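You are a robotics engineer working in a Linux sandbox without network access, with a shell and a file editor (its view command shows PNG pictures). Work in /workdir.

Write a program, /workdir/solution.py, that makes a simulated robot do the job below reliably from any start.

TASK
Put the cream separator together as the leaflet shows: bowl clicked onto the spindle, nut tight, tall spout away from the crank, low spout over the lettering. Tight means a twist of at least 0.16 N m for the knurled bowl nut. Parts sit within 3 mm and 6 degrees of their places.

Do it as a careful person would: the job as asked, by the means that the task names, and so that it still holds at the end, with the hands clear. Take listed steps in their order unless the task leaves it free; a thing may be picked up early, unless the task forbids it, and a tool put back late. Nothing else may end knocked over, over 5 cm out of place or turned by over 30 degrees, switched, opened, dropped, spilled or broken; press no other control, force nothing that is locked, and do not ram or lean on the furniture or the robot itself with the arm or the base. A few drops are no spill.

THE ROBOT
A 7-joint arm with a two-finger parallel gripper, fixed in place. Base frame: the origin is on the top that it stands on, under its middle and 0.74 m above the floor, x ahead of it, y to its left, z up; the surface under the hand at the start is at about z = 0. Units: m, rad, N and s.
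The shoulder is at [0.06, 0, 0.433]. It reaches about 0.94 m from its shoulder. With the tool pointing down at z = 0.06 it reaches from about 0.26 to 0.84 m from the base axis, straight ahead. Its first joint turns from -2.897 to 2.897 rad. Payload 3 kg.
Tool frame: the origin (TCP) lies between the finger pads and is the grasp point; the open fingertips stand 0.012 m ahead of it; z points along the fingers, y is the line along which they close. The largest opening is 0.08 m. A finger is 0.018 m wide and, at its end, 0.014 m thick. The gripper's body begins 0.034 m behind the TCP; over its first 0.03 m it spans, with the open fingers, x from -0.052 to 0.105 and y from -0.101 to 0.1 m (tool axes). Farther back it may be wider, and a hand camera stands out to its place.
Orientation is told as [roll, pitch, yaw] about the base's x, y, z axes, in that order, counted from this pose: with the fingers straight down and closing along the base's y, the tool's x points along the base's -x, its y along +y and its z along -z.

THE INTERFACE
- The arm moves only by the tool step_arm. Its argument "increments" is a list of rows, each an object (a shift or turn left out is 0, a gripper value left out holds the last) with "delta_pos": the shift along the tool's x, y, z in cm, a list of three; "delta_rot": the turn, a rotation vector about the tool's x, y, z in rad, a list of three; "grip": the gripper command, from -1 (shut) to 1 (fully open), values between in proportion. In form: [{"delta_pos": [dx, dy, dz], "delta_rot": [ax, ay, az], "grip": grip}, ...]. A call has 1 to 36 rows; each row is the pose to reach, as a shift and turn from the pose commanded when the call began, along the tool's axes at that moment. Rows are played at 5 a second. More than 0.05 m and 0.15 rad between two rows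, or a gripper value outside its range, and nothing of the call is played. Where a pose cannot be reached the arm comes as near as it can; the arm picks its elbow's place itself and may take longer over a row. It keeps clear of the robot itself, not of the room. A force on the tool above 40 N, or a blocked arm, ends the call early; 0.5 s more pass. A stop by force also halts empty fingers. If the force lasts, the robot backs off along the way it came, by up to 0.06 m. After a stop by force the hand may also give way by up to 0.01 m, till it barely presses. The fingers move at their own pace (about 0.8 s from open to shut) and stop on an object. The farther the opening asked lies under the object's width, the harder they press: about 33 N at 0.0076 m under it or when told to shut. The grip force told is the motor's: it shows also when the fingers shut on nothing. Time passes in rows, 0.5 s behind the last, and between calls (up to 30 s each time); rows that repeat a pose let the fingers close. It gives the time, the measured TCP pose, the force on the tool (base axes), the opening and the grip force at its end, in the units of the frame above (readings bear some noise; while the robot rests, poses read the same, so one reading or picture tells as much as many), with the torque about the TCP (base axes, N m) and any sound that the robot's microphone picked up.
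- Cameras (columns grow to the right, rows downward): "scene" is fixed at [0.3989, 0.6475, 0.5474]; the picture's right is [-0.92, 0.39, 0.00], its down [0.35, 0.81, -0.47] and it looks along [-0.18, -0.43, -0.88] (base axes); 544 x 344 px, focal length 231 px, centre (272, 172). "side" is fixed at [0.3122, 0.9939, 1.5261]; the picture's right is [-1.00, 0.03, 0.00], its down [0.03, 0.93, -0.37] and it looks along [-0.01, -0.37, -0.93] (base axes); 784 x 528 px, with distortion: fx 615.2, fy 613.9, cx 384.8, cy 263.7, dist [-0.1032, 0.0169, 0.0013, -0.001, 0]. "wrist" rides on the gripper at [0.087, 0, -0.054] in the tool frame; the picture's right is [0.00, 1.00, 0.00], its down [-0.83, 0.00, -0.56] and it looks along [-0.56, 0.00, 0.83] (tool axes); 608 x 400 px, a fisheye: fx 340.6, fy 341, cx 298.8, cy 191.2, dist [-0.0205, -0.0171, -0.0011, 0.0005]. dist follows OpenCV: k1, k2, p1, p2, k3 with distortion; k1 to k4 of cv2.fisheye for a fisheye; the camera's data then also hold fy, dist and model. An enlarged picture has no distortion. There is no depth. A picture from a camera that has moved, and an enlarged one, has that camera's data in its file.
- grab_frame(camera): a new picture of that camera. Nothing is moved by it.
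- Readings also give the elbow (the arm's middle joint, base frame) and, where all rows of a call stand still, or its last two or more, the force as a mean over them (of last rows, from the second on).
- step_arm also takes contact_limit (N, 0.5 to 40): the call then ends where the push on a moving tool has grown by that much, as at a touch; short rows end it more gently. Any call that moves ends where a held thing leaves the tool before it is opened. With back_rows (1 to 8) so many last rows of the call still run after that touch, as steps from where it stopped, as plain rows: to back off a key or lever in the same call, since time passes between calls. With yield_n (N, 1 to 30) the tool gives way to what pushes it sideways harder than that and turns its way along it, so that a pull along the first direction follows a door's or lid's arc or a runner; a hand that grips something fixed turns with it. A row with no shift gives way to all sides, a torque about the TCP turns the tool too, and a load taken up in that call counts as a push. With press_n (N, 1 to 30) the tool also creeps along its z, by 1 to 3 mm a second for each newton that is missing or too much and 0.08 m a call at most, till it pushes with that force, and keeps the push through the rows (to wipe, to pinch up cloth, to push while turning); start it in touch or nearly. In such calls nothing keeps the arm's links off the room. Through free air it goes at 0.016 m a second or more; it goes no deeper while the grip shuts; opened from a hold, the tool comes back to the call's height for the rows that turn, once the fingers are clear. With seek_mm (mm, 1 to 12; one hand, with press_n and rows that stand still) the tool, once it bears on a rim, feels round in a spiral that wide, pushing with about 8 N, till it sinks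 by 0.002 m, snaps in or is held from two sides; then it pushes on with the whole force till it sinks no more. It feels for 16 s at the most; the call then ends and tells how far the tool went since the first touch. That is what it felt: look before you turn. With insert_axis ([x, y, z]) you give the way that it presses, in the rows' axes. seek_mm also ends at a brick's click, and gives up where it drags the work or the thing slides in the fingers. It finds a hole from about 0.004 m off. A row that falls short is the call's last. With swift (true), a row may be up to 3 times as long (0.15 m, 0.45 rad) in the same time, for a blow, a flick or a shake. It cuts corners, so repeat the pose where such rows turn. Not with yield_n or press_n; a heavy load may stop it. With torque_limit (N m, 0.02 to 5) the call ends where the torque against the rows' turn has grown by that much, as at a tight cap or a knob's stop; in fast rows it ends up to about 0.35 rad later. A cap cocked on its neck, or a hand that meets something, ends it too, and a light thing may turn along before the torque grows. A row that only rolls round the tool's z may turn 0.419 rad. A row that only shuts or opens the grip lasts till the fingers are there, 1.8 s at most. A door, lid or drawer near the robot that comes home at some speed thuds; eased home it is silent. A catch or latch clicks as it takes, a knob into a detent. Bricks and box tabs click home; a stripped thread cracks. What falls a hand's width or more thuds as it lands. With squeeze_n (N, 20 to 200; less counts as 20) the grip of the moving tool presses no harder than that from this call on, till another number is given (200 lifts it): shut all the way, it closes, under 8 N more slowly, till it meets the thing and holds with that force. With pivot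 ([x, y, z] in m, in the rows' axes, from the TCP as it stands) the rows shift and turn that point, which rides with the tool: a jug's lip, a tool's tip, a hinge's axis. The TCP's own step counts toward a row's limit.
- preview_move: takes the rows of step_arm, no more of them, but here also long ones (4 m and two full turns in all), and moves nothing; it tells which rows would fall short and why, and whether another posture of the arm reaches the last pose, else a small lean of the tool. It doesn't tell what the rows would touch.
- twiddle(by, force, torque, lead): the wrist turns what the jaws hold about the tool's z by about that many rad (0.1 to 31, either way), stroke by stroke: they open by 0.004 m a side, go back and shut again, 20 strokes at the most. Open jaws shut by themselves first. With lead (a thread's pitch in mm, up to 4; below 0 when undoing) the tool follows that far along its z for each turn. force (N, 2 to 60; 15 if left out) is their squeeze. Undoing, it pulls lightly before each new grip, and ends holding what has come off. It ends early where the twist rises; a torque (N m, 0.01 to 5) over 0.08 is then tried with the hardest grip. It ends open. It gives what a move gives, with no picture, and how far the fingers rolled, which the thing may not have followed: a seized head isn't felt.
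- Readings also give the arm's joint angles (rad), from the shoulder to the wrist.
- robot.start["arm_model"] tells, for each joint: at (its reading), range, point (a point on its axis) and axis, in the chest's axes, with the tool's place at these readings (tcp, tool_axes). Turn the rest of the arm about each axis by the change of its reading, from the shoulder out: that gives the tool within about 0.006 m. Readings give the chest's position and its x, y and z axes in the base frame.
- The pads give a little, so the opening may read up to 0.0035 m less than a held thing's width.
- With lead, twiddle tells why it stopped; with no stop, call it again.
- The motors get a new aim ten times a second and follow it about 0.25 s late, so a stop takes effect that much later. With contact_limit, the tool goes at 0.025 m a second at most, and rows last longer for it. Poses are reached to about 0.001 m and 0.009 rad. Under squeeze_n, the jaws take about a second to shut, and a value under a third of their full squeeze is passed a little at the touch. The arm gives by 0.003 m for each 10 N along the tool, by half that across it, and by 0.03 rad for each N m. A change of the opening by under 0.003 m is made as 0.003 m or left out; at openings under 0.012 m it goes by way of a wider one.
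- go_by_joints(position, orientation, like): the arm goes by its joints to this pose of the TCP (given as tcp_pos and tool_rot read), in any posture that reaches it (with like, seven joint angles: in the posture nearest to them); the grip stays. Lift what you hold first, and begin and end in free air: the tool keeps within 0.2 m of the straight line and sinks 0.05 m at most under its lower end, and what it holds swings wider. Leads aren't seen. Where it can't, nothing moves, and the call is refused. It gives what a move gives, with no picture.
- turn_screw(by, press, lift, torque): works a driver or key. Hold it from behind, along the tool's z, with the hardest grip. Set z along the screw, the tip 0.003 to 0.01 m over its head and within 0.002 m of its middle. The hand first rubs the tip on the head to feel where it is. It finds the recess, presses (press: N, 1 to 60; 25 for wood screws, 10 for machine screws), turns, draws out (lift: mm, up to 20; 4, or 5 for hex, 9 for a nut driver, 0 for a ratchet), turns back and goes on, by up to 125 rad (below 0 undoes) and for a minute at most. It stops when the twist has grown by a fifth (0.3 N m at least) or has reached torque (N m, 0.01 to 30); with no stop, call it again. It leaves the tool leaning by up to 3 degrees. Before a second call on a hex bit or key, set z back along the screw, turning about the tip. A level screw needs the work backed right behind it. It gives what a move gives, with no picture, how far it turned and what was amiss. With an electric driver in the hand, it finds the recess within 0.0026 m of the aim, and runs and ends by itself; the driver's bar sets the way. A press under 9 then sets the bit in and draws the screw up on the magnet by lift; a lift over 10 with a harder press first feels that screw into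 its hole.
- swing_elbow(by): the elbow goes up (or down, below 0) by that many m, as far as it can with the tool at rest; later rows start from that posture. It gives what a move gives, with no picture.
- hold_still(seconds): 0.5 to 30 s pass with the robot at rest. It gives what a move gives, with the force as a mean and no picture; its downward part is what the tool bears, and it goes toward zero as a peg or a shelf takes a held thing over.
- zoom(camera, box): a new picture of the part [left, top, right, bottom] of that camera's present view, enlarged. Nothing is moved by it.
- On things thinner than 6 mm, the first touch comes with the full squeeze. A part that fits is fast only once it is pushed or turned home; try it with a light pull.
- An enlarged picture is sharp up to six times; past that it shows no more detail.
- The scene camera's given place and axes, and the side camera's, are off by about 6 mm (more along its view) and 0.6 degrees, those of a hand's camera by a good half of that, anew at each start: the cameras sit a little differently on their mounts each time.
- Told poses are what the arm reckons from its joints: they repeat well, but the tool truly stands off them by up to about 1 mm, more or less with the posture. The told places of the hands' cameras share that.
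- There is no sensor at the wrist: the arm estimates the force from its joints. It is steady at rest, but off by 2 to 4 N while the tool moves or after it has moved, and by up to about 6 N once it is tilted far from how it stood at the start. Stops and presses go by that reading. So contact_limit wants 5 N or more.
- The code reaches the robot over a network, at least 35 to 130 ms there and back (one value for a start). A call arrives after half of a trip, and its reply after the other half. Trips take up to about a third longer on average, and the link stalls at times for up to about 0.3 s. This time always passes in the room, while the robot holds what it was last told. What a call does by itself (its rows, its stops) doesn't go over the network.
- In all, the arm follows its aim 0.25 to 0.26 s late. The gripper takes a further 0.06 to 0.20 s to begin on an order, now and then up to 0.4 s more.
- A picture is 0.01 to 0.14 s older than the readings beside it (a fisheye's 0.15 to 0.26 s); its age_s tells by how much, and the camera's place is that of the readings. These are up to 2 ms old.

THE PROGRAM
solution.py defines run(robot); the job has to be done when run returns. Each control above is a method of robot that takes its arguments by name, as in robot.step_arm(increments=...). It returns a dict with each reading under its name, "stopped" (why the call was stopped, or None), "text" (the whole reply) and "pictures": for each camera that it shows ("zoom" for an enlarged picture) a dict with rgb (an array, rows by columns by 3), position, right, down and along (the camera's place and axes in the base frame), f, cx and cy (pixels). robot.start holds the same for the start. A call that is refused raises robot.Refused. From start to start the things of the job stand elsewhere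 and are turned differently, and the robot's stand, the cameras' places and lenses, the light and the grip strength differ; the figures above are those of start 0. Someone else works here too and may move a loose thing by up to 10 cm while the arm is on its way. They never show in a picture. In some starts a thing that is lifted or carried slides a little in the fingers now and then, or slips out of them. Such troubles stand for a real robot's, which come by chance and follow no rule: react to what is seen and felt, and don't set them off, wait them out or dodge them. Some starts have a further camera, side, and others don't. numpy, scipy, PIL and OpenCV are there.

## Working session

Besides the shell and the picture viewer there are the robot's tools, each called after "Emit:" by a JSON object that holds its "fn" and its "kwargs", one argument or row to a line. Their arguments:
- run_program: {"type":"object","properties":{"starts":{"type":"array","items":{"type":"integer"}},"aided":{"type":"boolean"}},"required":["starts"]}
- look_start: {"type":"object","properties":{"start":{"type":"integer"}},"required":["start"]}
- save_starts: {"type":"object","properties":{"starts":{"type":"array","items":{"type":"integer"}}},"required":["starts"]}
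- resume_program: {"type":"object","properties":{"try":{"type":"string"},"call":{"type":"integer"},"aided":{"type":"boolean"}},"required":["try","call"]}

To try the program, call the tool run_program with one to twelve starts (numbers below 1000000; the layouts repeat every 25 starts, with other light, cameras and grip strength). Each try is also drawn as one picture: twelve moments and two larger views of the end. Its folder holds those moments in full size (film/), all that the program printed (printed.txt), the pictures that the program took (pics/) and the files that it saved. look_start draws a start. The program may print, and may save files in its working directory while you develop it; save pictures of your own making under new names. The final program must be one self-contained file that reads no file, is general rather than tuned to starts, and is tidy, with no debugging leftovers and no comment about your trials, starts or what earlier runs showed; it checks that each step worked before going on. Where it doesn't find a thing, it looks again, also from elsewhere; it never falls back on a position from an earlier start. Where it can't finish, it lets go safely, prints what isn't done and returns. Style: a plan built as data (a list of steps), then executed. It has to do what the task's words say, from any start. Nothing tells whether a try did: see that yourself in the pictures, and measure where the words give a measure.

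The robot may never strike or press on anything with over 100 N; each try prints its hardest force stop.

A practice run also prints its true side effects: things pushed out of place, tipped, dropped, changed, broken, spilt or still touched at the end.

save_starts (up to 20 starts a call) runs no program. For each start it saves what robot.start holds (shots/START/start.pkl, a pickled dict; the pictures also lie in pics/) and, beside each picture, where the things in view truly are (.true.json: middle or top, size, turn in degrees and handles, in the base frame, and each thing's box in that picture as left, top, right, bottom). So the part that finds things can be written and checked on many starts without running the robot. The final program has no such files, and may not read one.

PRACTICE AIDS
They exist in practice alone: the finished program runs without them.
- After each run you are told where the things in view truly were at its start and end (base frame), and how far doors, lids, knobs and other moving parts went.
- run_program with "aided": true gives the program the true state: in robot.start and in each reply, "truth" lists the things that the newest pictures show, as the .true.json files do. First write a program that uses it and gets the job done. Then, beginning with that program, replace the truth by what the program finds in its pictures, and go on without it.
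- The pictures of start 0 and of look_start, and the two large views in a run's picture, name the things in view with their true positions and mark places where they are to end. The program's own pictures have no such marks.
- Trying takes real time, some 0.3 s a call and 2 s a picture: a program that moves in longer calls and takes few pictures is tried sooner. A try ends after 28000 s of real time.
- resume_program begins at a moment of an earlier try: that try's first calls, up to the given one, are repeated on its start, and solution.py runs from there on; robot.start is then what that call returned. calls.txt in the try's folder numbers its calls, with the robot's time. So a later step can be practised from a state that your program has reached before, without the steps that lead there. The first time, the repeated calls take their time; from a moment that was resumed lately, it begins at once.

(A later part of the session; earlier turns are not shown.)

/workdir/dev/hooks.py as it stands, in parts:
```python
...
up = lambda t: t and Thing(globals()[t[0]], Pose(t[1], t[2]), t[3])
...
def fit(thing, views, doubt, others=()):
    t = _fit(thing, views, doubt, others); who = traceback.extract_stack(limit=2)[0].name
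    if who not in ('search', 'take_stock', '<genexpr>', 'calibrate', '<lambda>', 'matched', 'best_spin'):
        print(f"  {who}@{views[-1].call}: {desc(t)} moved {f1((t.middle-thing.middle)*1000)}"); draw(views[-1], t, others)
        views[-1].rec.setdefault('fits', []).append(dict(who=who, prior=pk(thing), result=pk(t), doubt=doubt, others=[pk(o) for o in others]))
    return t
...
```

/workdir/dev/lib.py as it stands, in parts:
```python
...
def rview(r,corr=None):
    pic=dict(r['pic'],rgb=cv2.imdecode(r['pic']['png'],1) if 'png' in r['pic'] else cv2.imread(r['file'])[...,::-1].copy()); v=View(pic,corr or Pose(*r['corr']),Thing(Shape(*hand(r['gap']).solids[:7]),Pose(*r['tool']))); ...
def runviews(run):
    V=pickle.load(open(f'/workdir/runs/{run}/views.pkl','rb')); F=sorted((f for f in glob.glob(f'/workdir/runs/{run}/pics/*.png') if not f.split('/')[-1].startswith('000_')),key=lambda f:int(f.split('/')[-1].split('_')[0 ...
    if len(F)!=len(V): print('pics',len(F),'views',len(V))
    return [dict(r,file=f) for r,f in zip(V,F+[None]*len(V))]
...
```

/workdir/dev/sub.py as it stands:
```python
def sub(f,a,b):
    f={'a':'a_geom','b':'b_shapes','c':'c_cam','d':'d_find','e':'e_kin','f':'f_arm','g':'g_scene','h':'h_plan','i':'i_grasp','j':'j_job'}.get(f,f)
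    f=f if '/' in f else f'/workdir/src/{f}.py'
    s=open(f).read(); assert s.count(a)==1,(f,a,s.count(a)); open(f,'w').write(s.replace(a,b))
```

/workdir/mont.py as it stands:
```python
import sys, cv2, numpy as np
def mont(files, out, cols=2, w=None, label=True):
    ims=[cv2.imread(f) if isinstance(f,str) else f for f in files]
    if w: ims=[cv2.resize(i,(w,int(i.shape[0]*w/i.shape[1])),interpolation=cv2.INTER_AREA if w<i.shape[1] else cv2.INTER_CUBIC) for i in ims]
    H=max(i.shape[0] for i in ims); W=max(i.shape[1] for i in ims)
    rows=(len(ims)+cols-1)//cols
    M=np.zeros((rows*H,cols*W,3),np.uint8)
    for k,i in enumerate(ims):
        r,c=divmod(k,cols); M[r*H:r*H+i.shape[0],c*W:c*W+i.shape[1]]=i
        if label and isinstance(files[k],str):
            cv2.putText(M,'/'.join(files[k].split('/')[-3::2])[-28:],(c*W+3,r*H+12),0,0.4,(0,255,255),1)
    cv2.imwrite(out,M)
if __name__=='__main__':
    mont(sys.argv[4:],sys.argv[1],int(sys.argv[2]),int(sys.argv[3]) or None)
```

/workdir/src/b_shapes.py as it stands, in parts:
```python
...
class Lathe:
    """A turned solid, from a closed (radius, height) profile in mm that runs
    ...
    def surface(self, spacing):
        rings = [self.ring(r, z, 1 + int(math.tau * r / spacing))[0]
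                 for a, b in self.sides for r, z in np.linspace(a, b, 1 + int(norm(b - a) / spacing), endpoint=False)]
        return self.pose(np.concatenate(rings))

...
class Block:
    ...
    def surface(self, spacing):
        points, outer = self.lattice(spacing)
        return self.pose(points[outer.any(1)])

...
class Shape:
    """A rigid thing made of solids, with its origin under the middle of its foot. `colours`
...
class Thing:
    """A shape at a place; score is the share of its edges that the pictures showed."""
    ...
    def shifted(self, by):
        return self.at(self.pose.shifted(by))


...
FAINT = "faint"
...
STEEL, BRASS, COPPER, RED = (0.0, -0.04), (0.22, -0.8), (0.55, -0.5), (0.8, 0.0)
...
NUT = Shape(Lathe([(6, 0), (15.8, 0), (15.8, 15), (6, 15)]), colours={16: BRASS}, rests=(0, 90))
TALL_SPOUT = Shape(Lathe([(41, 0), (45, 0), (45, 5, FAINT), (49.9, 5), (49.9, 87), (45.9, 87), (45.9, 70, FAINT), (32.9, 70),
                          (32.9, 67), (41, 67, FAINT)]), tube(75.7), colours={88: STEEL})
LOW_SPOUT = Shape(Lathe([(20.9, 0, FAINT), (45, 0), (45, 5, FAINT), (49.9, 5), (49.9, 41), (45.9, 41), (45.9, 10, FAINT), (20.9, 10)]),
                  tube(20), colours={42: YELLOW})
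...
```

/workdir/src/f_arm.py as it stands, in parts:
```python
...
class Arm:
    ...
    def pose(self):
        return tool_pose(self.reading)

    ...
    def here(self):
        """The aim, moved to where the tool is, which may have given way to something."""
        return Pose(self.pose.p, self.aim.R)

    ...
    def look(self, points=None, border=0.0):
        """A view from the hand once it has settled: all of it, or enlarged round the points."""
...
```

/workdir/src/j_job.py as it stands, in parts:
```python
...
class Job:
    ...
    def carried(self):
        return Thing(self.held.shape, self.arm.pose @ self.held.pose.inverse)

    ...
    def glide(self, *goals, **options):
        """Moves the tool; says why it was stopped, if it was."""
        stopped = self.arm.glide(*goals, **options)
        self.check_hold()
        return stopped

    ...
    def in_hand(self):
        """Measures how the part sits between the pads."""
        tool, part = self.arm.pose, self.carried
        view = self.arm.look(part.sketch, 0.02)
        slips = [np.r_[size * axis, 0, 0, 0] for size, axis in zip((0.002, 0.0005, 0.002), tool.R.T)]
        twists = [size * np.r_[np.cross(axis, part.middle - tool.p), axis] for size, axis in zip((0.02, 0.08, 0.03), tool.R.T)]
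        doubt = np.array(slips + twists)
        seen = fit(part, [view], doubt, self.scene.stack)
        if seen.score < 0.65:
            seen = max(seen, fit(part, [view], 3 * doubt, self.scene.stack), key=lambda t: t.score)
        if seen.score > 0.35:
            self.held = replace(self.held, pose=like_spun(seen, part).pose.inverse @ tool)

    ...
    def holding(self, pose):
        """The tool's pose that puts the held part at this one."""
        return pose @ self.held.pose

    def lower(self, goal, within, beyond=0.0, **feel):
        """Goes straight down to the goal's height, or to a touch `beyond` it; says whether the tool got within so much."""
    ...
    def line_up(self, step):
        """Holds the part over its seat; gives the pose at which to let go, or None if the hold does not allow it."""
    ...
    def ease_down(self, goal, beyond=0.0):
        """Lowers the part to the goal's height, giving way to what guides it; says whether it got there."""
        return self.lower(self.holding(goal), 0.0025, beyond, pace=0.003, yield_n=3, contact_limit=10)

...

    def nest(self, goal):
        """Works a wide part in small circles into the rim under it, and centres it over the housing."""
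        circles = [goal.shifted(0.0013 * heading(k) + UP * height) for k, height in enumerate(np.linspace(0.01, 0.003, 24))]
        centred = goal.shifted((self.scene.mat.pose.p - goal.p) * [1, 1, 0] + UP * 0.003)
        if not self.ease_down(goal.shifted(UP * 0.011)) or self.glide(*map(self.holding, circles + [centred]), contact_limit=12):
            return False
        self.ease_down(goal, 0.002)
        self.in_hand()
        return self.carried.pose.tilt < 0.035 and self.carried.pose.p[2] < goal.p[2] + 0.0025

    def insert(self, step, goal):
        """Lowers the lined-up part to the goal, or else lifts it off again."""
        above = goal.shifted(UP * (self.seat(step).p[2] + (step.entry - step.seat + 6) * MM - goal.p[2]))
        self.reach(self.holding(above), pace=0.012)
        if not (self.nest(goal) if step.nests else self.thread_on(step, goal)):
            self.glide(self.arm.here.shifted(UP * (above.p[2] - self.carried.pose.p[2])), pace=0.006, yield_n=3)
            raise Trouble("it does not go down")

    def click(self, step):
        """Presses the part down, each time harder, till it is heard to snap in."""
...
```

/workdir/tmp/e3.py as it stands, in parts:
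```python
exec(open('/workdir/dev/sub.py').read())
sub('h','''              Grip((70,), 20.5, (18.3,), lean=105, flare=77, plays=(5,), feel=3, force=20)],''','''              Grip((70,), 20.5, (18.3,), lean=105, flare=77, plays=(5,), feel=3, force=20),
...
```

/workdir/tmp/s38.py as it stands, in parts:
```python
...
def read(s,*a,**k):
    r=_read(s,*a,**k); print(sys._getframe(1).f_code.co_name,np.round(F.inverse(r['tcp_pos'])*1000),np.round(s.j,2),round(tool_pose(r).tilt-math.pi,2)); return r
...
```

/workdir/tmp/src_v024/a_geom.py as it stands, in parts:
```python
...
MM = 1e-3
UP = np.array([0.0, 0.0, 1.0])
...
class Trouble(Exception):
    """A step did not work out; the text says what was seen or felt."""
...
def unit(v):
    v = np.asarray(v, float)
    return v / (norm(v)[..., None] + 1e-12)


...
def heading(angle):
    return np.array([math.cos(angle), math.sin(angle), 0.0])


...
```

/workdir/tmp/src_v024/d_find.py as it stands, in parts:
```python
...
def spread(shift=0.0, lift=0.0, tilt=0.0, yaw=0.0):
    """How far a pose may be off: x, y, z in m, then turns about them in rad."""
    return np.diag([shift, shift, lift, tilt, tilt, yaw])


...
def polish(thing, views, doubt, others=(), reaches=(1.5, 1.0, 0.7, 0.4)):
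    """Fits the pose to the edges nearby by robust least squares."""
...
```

```bash
cd /workdir; cat > tmp/s42.py <<'E'
exec(open('/workdir/tmp/s41.py').read().split('data=')[0])
def chamber(sh=7,top=39.2,r=49.9,fl=10,ro=29,ri=25.5,rs=45):
    return Shape(Lathe([(4, 0, FAINT), (rs, 0), (rs, sh, FAINT), (r, sh), (r, fl), (ro, fl, FAINT), (ro, top), (ri, top),(ri, 10, FAINT), (4, 10)]), colours={40: STEEL})
data={'TALL_SPOUT':[],'LOW_SPOUT':[],'CHAMBER':[]}
for run in ['024_start3','024_start14','024_start9','024_start17','022_start0','022_start1','022_start16']:
    for r in runviews(run):
        for f in r.get('fits',[]):
            if f['who'] in('inspect','in_hand') and f['result'][0] in data and f['result'][3]>0.6 and r['file'] and r['pic']['f']>200:
                data[f['result'][0]].append((run,r,f))
for n,mk,x in (('TALL_SPOUT',tall,dict(sh=7,top=87,r=49.9,ri=45.9,lip=70,rl=32.9,rs=45)),('LOW_SPOUT',low,dict(sh=7,top=41,r=49.9,ri=45.9,lip=10,rl=20.9,rs=45)),('CHAMBER',chamber,dict(sh=7,top=39.2,fl=10,ro=29,ri=25.5,rs=45))):
    vs=[(rview(r),up(f['result']),[up(o) for o in f['others']]) for run,r,f in data[n][:10]]
    def sc(x):
        S=mk(**x); return np.mean([polish(Thing(S,t.pose),[v],spread(0.002,0.002,0.03,0.03),o,reaches=(1.0,0.7,0.4)).score for v,t,o in vs])
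    print(n,len(vs),round(sc(x),3))
    for k in x:
        print('  ',k,x[k],[round(sc({**x,k:x[k]+d}),3) for d in (-2,-1,-0.5,0,0.5,1,2)],flush=True)
E
OMP_NUM_THREADS=1 python3 tmp/s42.py
```

```text
TALL_SPOUT 10 0.799
   sh 7 [np.float64(0.795), np.float64(0.798), np.float64(0.799), np.float64(0.799), np.float64(0.799), np.float64(0.797), np.float64(0.793)]
   top 87 [np.float64(0.647), np.float64(0.743), np.float64(0.791), np.float64(0.799), np.float64(0.785), np.float64(0.746), np.float64(0.662)]
   r 49.9 [np.float64(0.526), np.float64(0.642), np.float64(0.76), np.float64(0.799), np.float64(0.757), np.float64(0.672), np.float64(0.535)]
   ri 45.9 [np.float64(0.688), np.float64(0.716), np.float64(0.768), np.float64(0.799), np.float64(0.776), np.float64(0.719), np.float64(0.664)]
   lip 70 [np.float64(0.734), np.float64(0.762), np.float64(0.788), np.float64(0.799), np.float64(0.785), np.float64(0.763), np.float64(0.738)]
   rl 32.9 [np.float64(0.69), np.float64(0.728), np.float64(0.773), np.float64(0.799), np.float64(0.773), np.float64(0.728), np.float64(0.67)]
   rs 45 [np.float64(0.799), np.float64(0.799), np.float64(0.799), np.float64(0.799), np.float64(0.799), np.float64(0.799), np.float64(0.797)]
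LOW_SPOUT 10 0.825
   sh 7 [np.float64(0.81), np.float64(0.819), np.float64(0.822), np.float64(0.825), np.float64(0.821), np.float64(0.817), np.float64(0.804)]
   top 41 [np.float64(0.648), np.float64(0.76), np.float64(0.803), np.float64(0.825), np.float64(0.826), np.float64(0.779), np.float64(0.65)]
   r 49.9 [np.float64(0.518), np.float64(0.621), np.float64(0.767), np.float64(0.825), np.float64(0.772), np.float64(0.625), np.float64(0.517)]
   ri 45.9 [np.float64(0.692), np.float64(0.724), np.float64(0.787), np.float64(0.825), np.float64(0.791), np.float64(0.713), np.float64(0.649)]
   lip 10 [np.float64(0.809), np.float64(0.813), np.float64(0.82), np.float64(0.825), np.float64(0.811), np.float64(0.797), np.float64(0.763)]
   rl 20.9 [np.float64(0.768), np.float64(0.794), np.float64(0.817), np.float64(0.825), np.float64(0.793), np.float64(0.755), np.float64(0.704)]
   rs 45 [np.float64(0.822), np.float64(0.826), np.float64(0.826), np.float64(0.825), np.float64(0.822), np.float64(0.821), np.float64(0.823)]
CHAMBER 10 0.836
   sh 7 [np.float64(0.798), np.float64(0.815), np.float64(0.827), np.float64(0.836), np.float64(0.834), np.float64(0.828), np.float64(0.834)]
   top 39.2 [np.float64(0.585), np.float64(0.766), np.float64(0.828), np.float64(0.836), np.float64(0.807), np.float64(0.684), np.float64(0.577)]
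   fl 10 [np.float64(0.746), np.float64(0.795), np.float64(0.821), np.float64(0.836), np.float64(0.824), np.float64(0.793), np.float64(0.724)]
   ro 29 [np.float64(0.594), np.float64(0.608), np.float64(0.684), np.float64(0.836), np.float64(0.737), np.float64(0.626), np.float64(0.594)]
   ri 25.5 [np.float64(0.667), np.float64(0.685), np.float64(0.776), np.float64(0.836), np.float64(0.705), np.float64(0.656), np.float64(0.649)]
   rs 45 [np.float64(0.836), np.float64(0.836), np.float64(0.836), np.float64(0.836), np.float64(0.836), np.float64(0.836), np.float64(0.836)]
```

View /workdir/tmp/m.jpg

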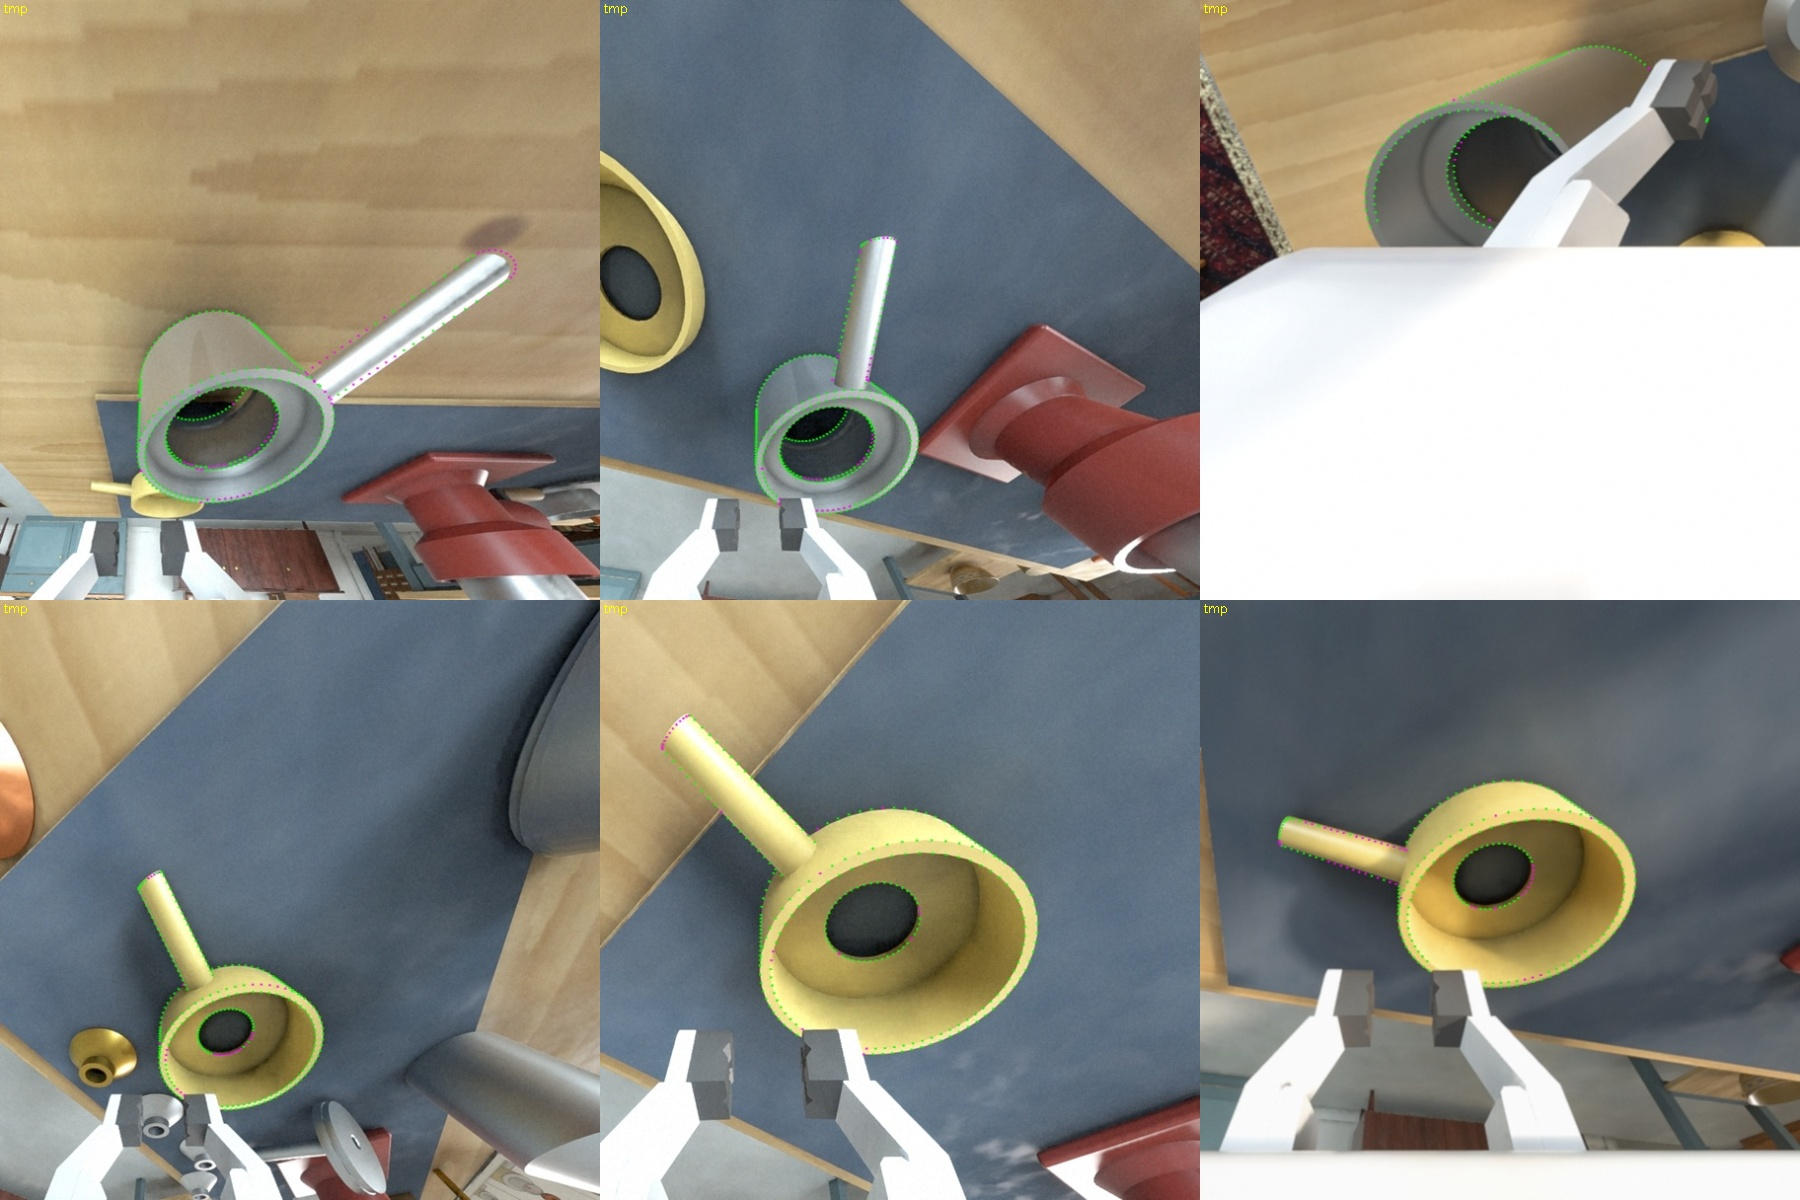

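```bash
cd /workdir; cat dev/sub.py; cat src/g_scene.py src/e_kin.py; cat dev/sim.py
```

```text
def sub(f,a,b):
    f={'a':'a_geom','b':'b_shapes','c':'c_cam','d':'d_find','e':'e_kin','f':'f_arm','g':'g_scene','h':'h_plan','i':'i_grasp','j':'j_job'}.get(f,f)
    f=f if '/' in f else f'/workdir/src/{f}.py'
    s=open(f).read(); assert s.count(a)==1,(f,a,s.count(a)); open(f,'w').write(s.replace(a,b))


# ---------------------------------------------------------------- the scene

def grid(centre, half_x, half_y, step):
    xs, ys = (np.arange(-half, half + step / 2, step) for half in (half_x, half_y))
    return centre(np.stack(np.meshgrid(xs, ys, [0.0]), -1).reshape(-1, 3))


def housing_in(view):
    """The best fit of the housing among the red places of the view."""
    spots = grid(Pose(UP * 0.01), 0.8, 0.8, 0.006)
    cups = spots + 0.1 * UP
    red = view.within(view.pixels(cups)) & (norm(view.lookup(view.tint, cups) - RED) < 0.4)
    guesses = distinct(scan(HOUSING, 0, circle(24), view, spots[red], 0.004), 4)
    return max((fit(guess, [view], spread(0.004, 0.006, 0.015, 0.1)) for guess in guesses), key=lambda t: t.score, default=None)


def calibrate(housing, views, pad_views):
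    """The camera's offset on its mount, and the housing's pose, on which all views agree."""
    doubt = np.r_[[0.004] * 3, [0.007] * 3, 0.02, 0.02, 0.001, 0.1]

    def matched(thing, view, off, error):
        alone = fit(thing, [view], off)
        points, uv, normals, weight = edge_matches(alone, view, 0.5 * MM)
        return view, thing, alone.pose.inverse(points), uv, normals * weight[:, None] * view.scale(thing.middle) / error

    def unpack(x):
        x = x * doubt
        return Pose(x[:3], turn(x[3:6])), upright([*(housing.pose.p[:2] + x[6:8]), 0.01 + x[8]], housing.pose.yaw + x[9])

    def misses(x):
        correction, pose = unpack(x)
        rows = [x]
        for view, thing, points, uv, normals in matches:
            points = (pose if thing is housing else thing.pose)(points)
            rows.append(((view.lens.pixels((view.told @ correction).inverse(points)) - uv) * normals).sum(1))
        return np.concatenate(rows)

    matches = [matched(housing, view, spread(0.006, 0.005, 0.015, 0.03), 2 * MM) for view in views]
    rough = least_squares(misses, np.zeros(10)).x
    for view in pad_views:
        view.camera, view.gripper = view.told @ unpack(rough)[0], Thing(PADS, view.gripper.pose)
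        matches.append(matched(view.gripper, view, spread(0.001, 0.001, 0.003, 0.003), 0.6 * MM))
    correction, pose = unpack(least_squares(misses, rough).x)
    return correction, Thing(HOUSING, pose)


def overlap(a, b):
    """Whether two things would take up the same room."""
    return norm(a.middle - b.middle) < a.shape.radius + b.shape.radius and (
        min(a.distance(b.cloud).min(), b.distance(a.cloud).min()) < -6 * MM or norm(a.middle - b.middle) < 0.015)


def borrowed(thing, view, known):
    """The share of the thing's edges that the view shows in front of known things, whose own they may be."""
    points = view.outline(thing, most=100)[0]
    behind = 2 * points - view.camera.p
    hidden = [other.hides(behind, view.camera.p) for other in known if other.shape is not HOLDER]
    return np.any(hidden, 0).mean() if len(points) else 1.0


def views_of(thing, views, others):
    """Those of the views that show most of the thing."""
    return [view for view in views if view.shows(thinned(thing.cloud, 60), others).mean() > 0.8]


class Scene:
    """What is known of the things on the table."""

    def __init__(self, housing):
        self.mat = Thing(MAT, housing.pose)
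        self.pedestal, self.mast = Thing(PEDESTAL, Pose()), Thing(MAST, Pose())
        self.fixtures = [self.pedestal, self.mast]
        self.stack = [housing]
        self.loose = []
        self.mirages = []                    # finds that a closer look did not bear out

    def things(self, *without):
        return [thing for thing in self.fixtures + self.stack + self.loose if thing not in without]

    def spots(self, centre, half_x, half_y, step=0.003):
        """Places round the centre where something could rest, on the mat or the table."""
        spots = grid(Pose([*centre[:2], self.mat.pose.p[2]], self.mat.pose.R), half_x, half_y, step)
        spots[self.mat.distance(spots) > MM, 2] -= 0.01
        return spots

    def grounded(self, thing, view):
        """The thing stood straight if nothing could tilt it, and slid along the line of sight till it rests."""
        ray = thing.middle - view.camera.p
        over_mat = self.mat.distance(thing.sketch * [1, 1, 0] + 0.005 * UP) < 0
        if thing.pose.tilt < 0.2 and over_mat.all() == over_mat.any():
            thing = thing.at(thing.pose.turned(turn_of(swing(thing.pose.axis, UP)), thing.middle))
        for _ in range(2):
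            thing = thing.shifted(-ray / ray[2] * np.clip(self.height(thing.cloud), -0.01, 0.01))
        return thing

    def search(self, shape, count, views, spots):
        """Up to `count` things of this shape on the spots, apart from those known."""
        known, fits, found = self.stack + self.loose, [], []
        for thing in known:
            if thing.shape is not HOLDER:
                spots = spots[norm((spots - thing.middle)[:, :2]) > 0.02]
        for tilt in shape.rests:
            yaws = circle(30) if tilt % math.pi else circle(24)[:6] if shape is HOLDER else [0]
            seen_in = {guess: view for view in views for guess in scan(shape, tilt, yaws, view, spots, 2 * MM)}
            for guess in distinct(seen_in, count + 3):
                view, showing = seen_in[guess], views_of(guess, views, known)
                thing = fit(guess, [view], spread(0.003, 0.003, 0.12, 0.2), known)
                if shape in SPOUTS and thing.score > 0.4:
                    thing = best_spin(thing, [view], known)
                if len(showing) > 1:
                    thing = fit(thing, showing, spread(0.002, 0.003, 0.08, 0.05), known)
                thing.score -= (max(0, colour_miss(thing, [view], known) - 0.2) + (0.15 if tilt > 2 else 0)
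                                + 0.6 * max(0, borrowed(thing, view, known) - 0.3))
                thing.score -= 0.15 * self.doubted(thing)
                fits.append(self.grounded(thing, view))
            found = []
            for thing in sorted(fits, key=lambda t: -t.score):
                if len(found) < count and thing.score > 0.4 and not any(overlap(thing, other) for other in known + found):
                    found.append(thing)
            if len(found) == count and found[-1].score > 0.6:
                break
        return found

    def take_stock(self, wanted, views, spots):
        """Forgets the loose things that are gone from their places, looks for those that are missing, and gives these."""
        for thing in list(self.loose):
            near = views_of(thing, views, self.things(thing))
            if near and max(fit(thing, [view], spread(0.003, 0.002, 0.04, 0.04)).score for view in near) < 0.36:
                self.loose.remove(thing)
        old = len(self.loose)
        for shape in (TANK, CHAMBER, LOW_SPOUT, TALL_SPOUT, DISC, TOP_DISC, DISTRIBUTOR, FLOAT, HOLDER, HOOD, BOWL, NUT, STOPPER):
            count = wanted.count(shape) - len(self.loose_like(shape))
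            if count > 0:
                self.loose += self.search(shape, count, views, spots)
        return self.loose[old:]

    def doubted(self, thing):
        return any(other.shape is thing.shape and norm(other.middle - thing.middle) < 0.02 for other in self.mirages)

    def on_stack(self, thing):
        return norm((thing.middle - self.mat.pose.p)[:2]) < 0.05

    def update(self, old, new):
        self.loose[self.loose.index(old)] = new
        return new

    def loose_like(self, shape):
        return [thing for thing in self.loose if thing.shape is shape]

    def height(self, points):
        """How far the lowest of the points is above the mat or the table."""
        return min(self.mat.distance(points).min(), points[:, 2].min() - self.mat.pose.p[2] + 0.01)


def boxed(points, low, high):
    for k in (2, 0, 1):
        points = points[(points[:, k] > low[k]) & (points[:, k] < high[k])]
    return points


def room(thing, others, rises=(0,), ample=0.025):
    """The least distance between the thing, raised by each of the rises, and the others."""
    corners = thing.pose(list(itertools.product(*np.transpose(thing.shape.bounds))))
    low, high = corners.min(0) - ample, corners.max(0) + ample + UP * max(rises)
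    clouds = [other.cloud for other in others if (other.middle + other.shape.radius > low).all()
              and (other.middle - other.shape.radius < high).all()]
    points = boxed(np.concatenate(clouds + [np.zeros((0, 3))]), low, high)
    points = thing.pose.inverse(np.concatenate([points[points[:, 2] > low[2] + rise] - UP * rise for rise in rises]))
    low, high = thing.shape.bounds
    return thing.shape.distance(boxed(points, low - ample, high + ample)).min(initial=ample)


# ---------------------------------------------------------------- the arm

class Kinematics:
    """The arm's joints as told at the start, for judging reach and posture."""

    def __init__(self, start):
        model = start["arm_model"]
        chest = Pose(start["chest position"], np.array(start["chest axes"]).T)
        self.zero = np.array(model["at"])
        self.low, self.high = np.array(model["range"]).T
        self.points = chest(model["point"])
        self.axes = unit(model["axis"]) @ chest.R.T
        self.tool = tool_pose(start)

    def forward(self, joints):
        """The tool's pose, and each joint's point and axis."""
        link, points, axes = Pose(), [], []
        for point, axis, angle in zip(self.points, self.axes, joints - self.zero):
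            points.append(link(point))
            axes.append(link.R @ axis)
            link = link @ Pose().turned(axis * angle, point)
        return link @ self.tool, np.array(points), np.array(axes)

    def forearm(self, joints):
        _, points, axes = self.forward(joints)
        return Thing(FOREARM, Pose(points[5], np.array([np.cross(axes[4], axes[5]), axes[5], -axes[4]]).T))

    def cramp(self, joints):
        """Above zero where the elbow is nearly folded or the wrist nearly straight: there the arm, left to itself, writhes."""
        return max(0, joints[3] - self.high[3] + 0.22) + max(0, 0.25 - joints[5]) + max(0, abs(joints[2]) - 0.9)

    def azimuth(self, point):
        return bearing(point - self.points[0])

    def solve(self, goal, joints=None, margin=0.05):
        """Joint angles that reach the goal with the elbow up, or None."""
        if joints is None:
            azimuth = self.azimuth(goal.p - 0.15 * goal.axis)
            level = swing(goal.axis, -UP) @ goal.R @ TOOL_DOWN
            middle = (self.low[6] + self.high[6]) / 2
            roll = middle + wrap(azimuth - bearing(level[:, 0]) - middle)
            joints = np.array([azimuth - 0.05, 0.3, 0.05, 2.0, 0.0, 0.9, roll])
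        low, high = self.low + margin, self.high - margin
        low[3], high[3] = 0.65, self.high[3] - 0.008
        for _ in range(40):
            tool, points, axes = self.forward(joints)
            error = np.r_[goal.p - tool.p, 0.3 * turn_of(goal.R @ tool.R.T)]
            if norm(error) < 4e-4:
                return joints
            freedom = np.array([1, 1, 0.25, 1, 1, 1, 1.0])
            for _ in range(2):
                J = np.c_[np.cross(axes, tool.p - points), 0.3 * axes].T * freedom
                step = freedom * (J.T @ np.linalg.solve(J @ J.T + 2e-5 * np.eye(6), error))
                freedom[(joints >= high) & (step > 0) | (joints <= low) & (step < 0)] = 0
            joints = np.clip(joints + step / max(1, abs(step).max() / 0.4), low, high)
        return None


def tool_pose(reading):
    return Pose(reading["tcp_pos"], Rotation.from_euler("xyz", reading["tool_rot"]).as_matrix() @ TOOL_DOWN)
# kinematic stand-in: whole job with perfect perception. sim.py RUN[:seed] ...
exec(open('/workdir/dev/lib.py').read())
class Refused(Exception): pass
class Fake:
    Refused=Refused
    def __init__(s,start): s.start=start; s.K=Kinematics(start); s.j=np.array(start['joint angles']); s.gap=0.08; s.force=0; s.n=0; s.worst=0; s.job=None; s.near=(1,'')
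    def read(s,stopped=None,text=''):
        s.n+=1; P=s.K.forward(s.j)[0]; s.worst=max(s.worst,abs(s.j[2]))
        return {'tcp_pos':P.p,'tool_rot':Rotation.from_matrix(P.R@TOOL_DOWN).as_euler('xyz'),'joint angles':s.j,'finger_gap':s.gap,'finger_force':s.force,'stopped':stopped,'text':text}
    def step_arm(s,increments,**k):
        P=s.K.forward(s.j)[0]; last=Pose()
        for row in increments:
            if 'grip' in row:
                s.gap,s.force=(row['grip']+1)*0.04,0
                if s.gap==0 and 'squeeze_n' in k: s.gap,s.force=s.job.lasthold.width,30
                continue
            d=Pose(np.array(row.get('delta_pos',[0,0,0]))/100,turn(row.get('delta_rot',[0,0,0])))
            assert norm(d.p-last.p)<0.05 and norm(turn_of(d.R@last.R.T))<0.15; last=d
            j=s.K.solve(P@d,s.j,0.0)
            if j is None: break
            s.j=j
        return s.read(text='heard: snap' if k.get('contact_limit')==14 else '')
    def go_by_joints(s,position,orientation,like): s.j=np.array(like); return s.read()
class SimJob(Job):
    def choose(s,step): part,hold=Job.choose(s,step); s.lasthold=hold; s.log.append(f"t{math.degrees(part.pose.tilt):.0f}{'' if part.shape is step.shape else NAME[part.shape][:5]}g{GRIPS[hold.shape].index(hold.grip)}/{math.degrees(angle_between((part.pose@hold.pose).axis,-UP)):.0f}") if part.pose.tilt>0.4 or part.shape is not step.shape else 0; return part,hold
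    def inspect(s,thing): return Thing(thing.shape,thing.pose,0.9)
    def in_hand(s): pass
    def click(s,step): pass
    def tighten(s,step): pass
    def nest(s,goal): return True
    def take_stock(s,views,spots):
        if s.fell: s.scene.loose.append(s.fell); s.fell=None
    def let_go(s):
        Job.let_go(s); p=s.astray
        if 0.3<p.pose.tilt<1: s.fell=p.at(upright([*p.pose.p[:2],s.scene.spots(p.pose.p,0,0)[0,2]]))
    def shove(s,part):
        r=s.planner.shove(part); s.log.append('shove' if r else 'noshove')
        if r: s.fell=part.shifted(r[1].p-r[0].p-0.008*unit(r[1].p-r[0].p))
        Job.shove(s,part)
    def account_for(s,step,fastened=False):
        seat=s.seat(step); m=seat(step.shape.middle); az=s.kinematics.azimuth(seat.p)
        if step.shape in SPOUTS and not s.gets_to(s.over(m,0.3)): s.log.append('noview')
        s.astray=None; s.scene.stack.append(Thing(step.shape,seat))
_rt=Planner.route
def route(p,start,joints,goal,load,bj):
    r=_rt(p,start,joints,goal,load,bj)
    if bj and not r: JOB.log.append('noroute')
    elif bj:
        off=max(norm((p.kinematics.forward(c[-1])[0].p-e.p)[:2]) for c,e in zip(r,(start,goal)))
        if off>0.005: JOB.log.append(f'aside{off*1000:.0f}/{min(p.load_room(j,load) for c in r for a,b in zip([c[0]]+waypoints(c),waypoints(c)) for j in between(a,b,0.05))*1000:.0f}')
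    return r
Planner.route=route
def toss(sc,t,rng,tilt):
    for _ in range(200):
        spot=sc.spots(t.middle+np.r_[rng.uniform(-.12,.12,2),0],0,0)[0]; q=sc.mat.pose.inverse(spot)
        n=t.at(resting(t.shape,tilt,rng.uniform(0,math.tau)).shifted(spot))
        if abs(q[0])<0.44 and -0.2<q[1]<0.2 and abs(sc.height(n.cloud))<0.001 and all(min(o.distance(n.cloud).min(),n.distance(o.cloud).min())>0.001 for o in sc.things(t) if norm(o.middle-n.middle)<o.shape.radius+n.shape.radius): return sc.update(t,n)
    return t
def make(arg):
    global JOB
    run,*seed=arg.split(':'); st=runstates(run)[0]; rob=Fake(st['start']); JOB=rob.job=job=SimJob(rob); job.log=[]; job.fell=None; job.arm.look=lambda *a:None
    job.scene=sc=Scene(up(st['stack'][0])); job.planner=Planner(job.kinematics,sc); sc.fixtures+=[up(t) for t in st['fixtures'][-1:]]; sc.loose=[up(t) for t in st['loose']]
    if seed:
        rng=np.random.default_rng(int(seed[0])); parts=[t for t in sc.loose if t.shape in GRIPS]
        for i in rng.permutation(len(parts))[:5]:
            t=parts[i]; toss(sc,t,rng,rng.choice(t.shape.rests) if t.shape is not STOPPER else t.shape.rests[0])
    return job,rob
if __name__=='__main__':
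  for arg in sys.argv[1:]:
    job,rob=make(arg); T=time.time(); print('##',arg)
    try:
        f=job.scene.mat.pose; job.rise(max(0,0.42-job.arm.pose.p[2])); job.move_over(f([0.29,0.26,0.05]),0.54); job.survey()
        for step in PLAN:
            n=rob.n; rob.worst=0; job.fit_part(step)
            if job.log or rob.worst>1.1 or rob.n-n>40: print('  ',step.name,*job.log,f'calls {rob.n-n} j3 {rob.worst:.1f}',flush=True)
            job.log=[]
    except Trouble as e: print('   FAILED',e,job.log[:6])
    print(f'   {time.time()-T:.0f}s',flush=True)
```

```bash
cd /workdir; cat > tmp/e50.py <<'E'
exec(open('/workdir/dev/sub.py').read())
sub('b',"(45, 0), (45, 5, FAINT), (49.9, 5), (49.9, 87)","(45, 0), (45, 7, FAINT), (49.9, 7), (49.9, 87)")
sub('b',"(45, 0), (45, 5, FAINT), (49.9, 5), (49.9, 41)","(45, 0), (45, 7, FAINT), (49.9, 7), (49.9, 41)")
sub('j','''        view = self.arm.look(part.sketch, 0.02)
        slips''','''        views = [self.arm.look(part.pose(solid.surface(12 * MM)), 0.014) for solid in part.shape.solids]
        slips''')
sub('j','''        seen = fit(part, [view], doubt, self.scene.stack)
        if seen.score < 0.65:
            seen = max(seen, fit(part, [view], 3 * doubt, self.scene.stack), key=lambda t: t.score)''','''        seen = fit(part, views, doubt, self.scene.stack)
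        if seen.score < 0.65:
            seen = max(seen, fit(part, views, 3 * doubt, self.scene.stack), key=lambda t: t.score)''')
s=open('/workdir/src/j_job.py').read()
a=s.index('    def nest(self, goal):'); b=s.index('    def insert(self')
s=s[:a]+'''    def nest(self, goal):
        """Lowers a wide part into the rim under it, away from any side that catches, and centres it over the housing."""
        centred = goal.shifted((self.scene.mat.pose.p - goal.p) * [1, 1, 0])
        if not self.ease_down(goal.shifted(UP * 0.011)):
            return False
        for _ in range(4):
            self.in_hand()
            self.glide(self.holding(goal.shifted(UP * 0.011)), contact_limit=10)
            self.ease_down(goal.shifted(UP * 0.002))
            self.in_hand()
            part = self.carried.pose
            if part.tilt < 0.03 and part.p[2] < goal.p[2] + 0.004:
                self.glide(self.holding(centred.shifted(UP * 0.002)), contact_limit=10)
                return self.lower(self.holding(centred), 0.0025, 0.002, pace=0.002, contact_limit=6)
            goal = goal.shifted(0.0013 * unit((part.axis + 0.2 * (part.p - self.arm.pose.p)) * [1, 1, 0]))
            self.glide(self.arm.here.shifted(UP * 0.01), pace=0.004)
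        return False

'''+s[b:]
open('/workdir/src/j_job.py','w').write(s)
E
python3 tmp/e50.py
cat > tmp/h_nest.py <<'E'

_ins = Job.insert
def _insert(self, step, goal):
    if step.nests and self.attempts == 1:
        for size, ang in ((1.2, 0), (2.0, 2.1), (2.5, 4.2), (3.0, 1.0)):
            print(f"TRIAL {step.name} {size} {ang}")
            try:
                _ins(self, step, goal.shifted(size * MM * heading(ang))); print("TRIAL ok")
                self.in_hand()
                self.glide(self.arm.here.shifted(UP * 0.02), pace=0.006, yield_n=3)
            except Trouble as e: print("TRIAL failed", e)
            goal = self.line_up(step)
            if goal is None: raise Trouble("hack: no goal")
        print("TRIAL real")
    return _ins(self, step, goal)
Job.insert = _insert
E
HACK=tmp/h_nest.py ./mk.sh 99 024_start17 11
```

```text
== 11 tall spout after call 338 real 2035s
```

Emit:
{"fn": "resume_program", "kwargs": {
  "try": "024_start17",
  "call": 338,
  "aided": true
}}

```text
start 17: the program ran to its end; ended at 1170 s after 306 calls; force stops 0; side effects: none; picture: runs/026_start17/film.png
truly, at the start (base frame, m): copper distributor middle [0.449, -0.344, 0.012], turned -107.0 degrees; skimming disc middle [0.585, -0.095, 0.022], turned 90.0 degrees; skimming disc middle [0.618, -0.001, 0.022], turned -89.0 degrees; skimming disc middle [0.328, 0.262, 0.022], turned 0.0 degrees; skimming disc middle [0.615, 0.172, 0.022], turned 122.0 degrees; skimming disc middle [0.605, 0.297, 0.022], turned 61.0 degrees; skimming disc middle [0.605, 0.389, 0.022], turned -109.0 degrees; brass top disc middle [0.585, -0.185, 0.023], turned 90.0 degrees; bowl hood middle [0.307, -0.055, 0.064], turned -23.0 degrees; tall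 milk spout middle [0.256, -0.2, 0.046], turned 148.0 degrees; low cream spout middle [0.484, -0.19, 0.031], turned -90.0 degrees; float chamber middle [0.47, 0.355, 0.03], turned 90.0 degrees; copper float middle [0.598, 0.475, 0.023], turned 116.0 degrees; milk tank middle [0.458, 0.504, 0.044], turned -79.0 degrees; tank stopper middle [0.3, 0.358, 0.014], turned 147.0 degrees; bowl bottom middle [0.489, -0.04, 0.033], turned -44.0 degrees
truly, at the end (base frame, m): bowl hood middle [0.435, 0.13, 0.166], turned 37.0 degrees; tall milk spout middle [0.541, 0.015, 0.054], turned 118.0 degrees; low cream spout middle [0.484, -0.189, 0.031], turned -90.0 degrees; float chamber middle [0.47, 0.355, 0.03], turned 90.0 degrees; copper float middle [0.598, 0.475, 0.023], turned 116.0 degrees; milk tank middle [0.458, 0.504, 0.044], turned -79.0 degrees; tank stopper middle [0.3, 0.359, 0.014], turned 148.0 degrees; bowl bottom middle [0.435, 0.13, 0.169], turned -90.0 degrees; knurled bowl nut middle [0.435, 0.13, 0.228], turned 6.0 degrees; separator stand middle [0.435, 0.13, 0.073], turned 90.0 degrees; blue draining board middle [0.47, 0.13, 0.015], turned 90.0 degrees; separator crank middle [0.435, 0.225, 0.04], turned to 0.0 degrees (shut 0.0, open 360.0)
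truly, parts that move: separator crank turns from 0 (shut) to 360 (open) degrees: 0 at the start, 0 to 0 on the way, 0 at the end
T [-140.9 -119.8 -1.0] tilt 0.1 yaw 29 s0.00 err [-1.1 -0.8 -1.5] true tilt 0
Traceback (most recent call last):
  File "solution.py", line 2043, in run
    for step in PLAN[RESUME[1]:]: job.fit_part(step)
                                  ~~~~~~~~~~~~^^^^^^
  File "solution.py", line 2028, in _fit_part
    return _fp(self, step)
  File "solution.py", line 1907, in fit_part
    raise Trouble(f"the {step.name} would not go on")
<run_path>.Trouble: the tall spout would not go on

-                                                                                                                                                                                                                                                                                                                                                                                                                                                                                                                                                                                                                                                                                                                                                                                                                                                                                                                                                                                                                                                                                                                                                                                                                                                                                                                                                                                                                                                                                                                                                                                                                                                                                                                                                                                                                                                         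                                                                                                                                                                                                                       done real 1016s
```

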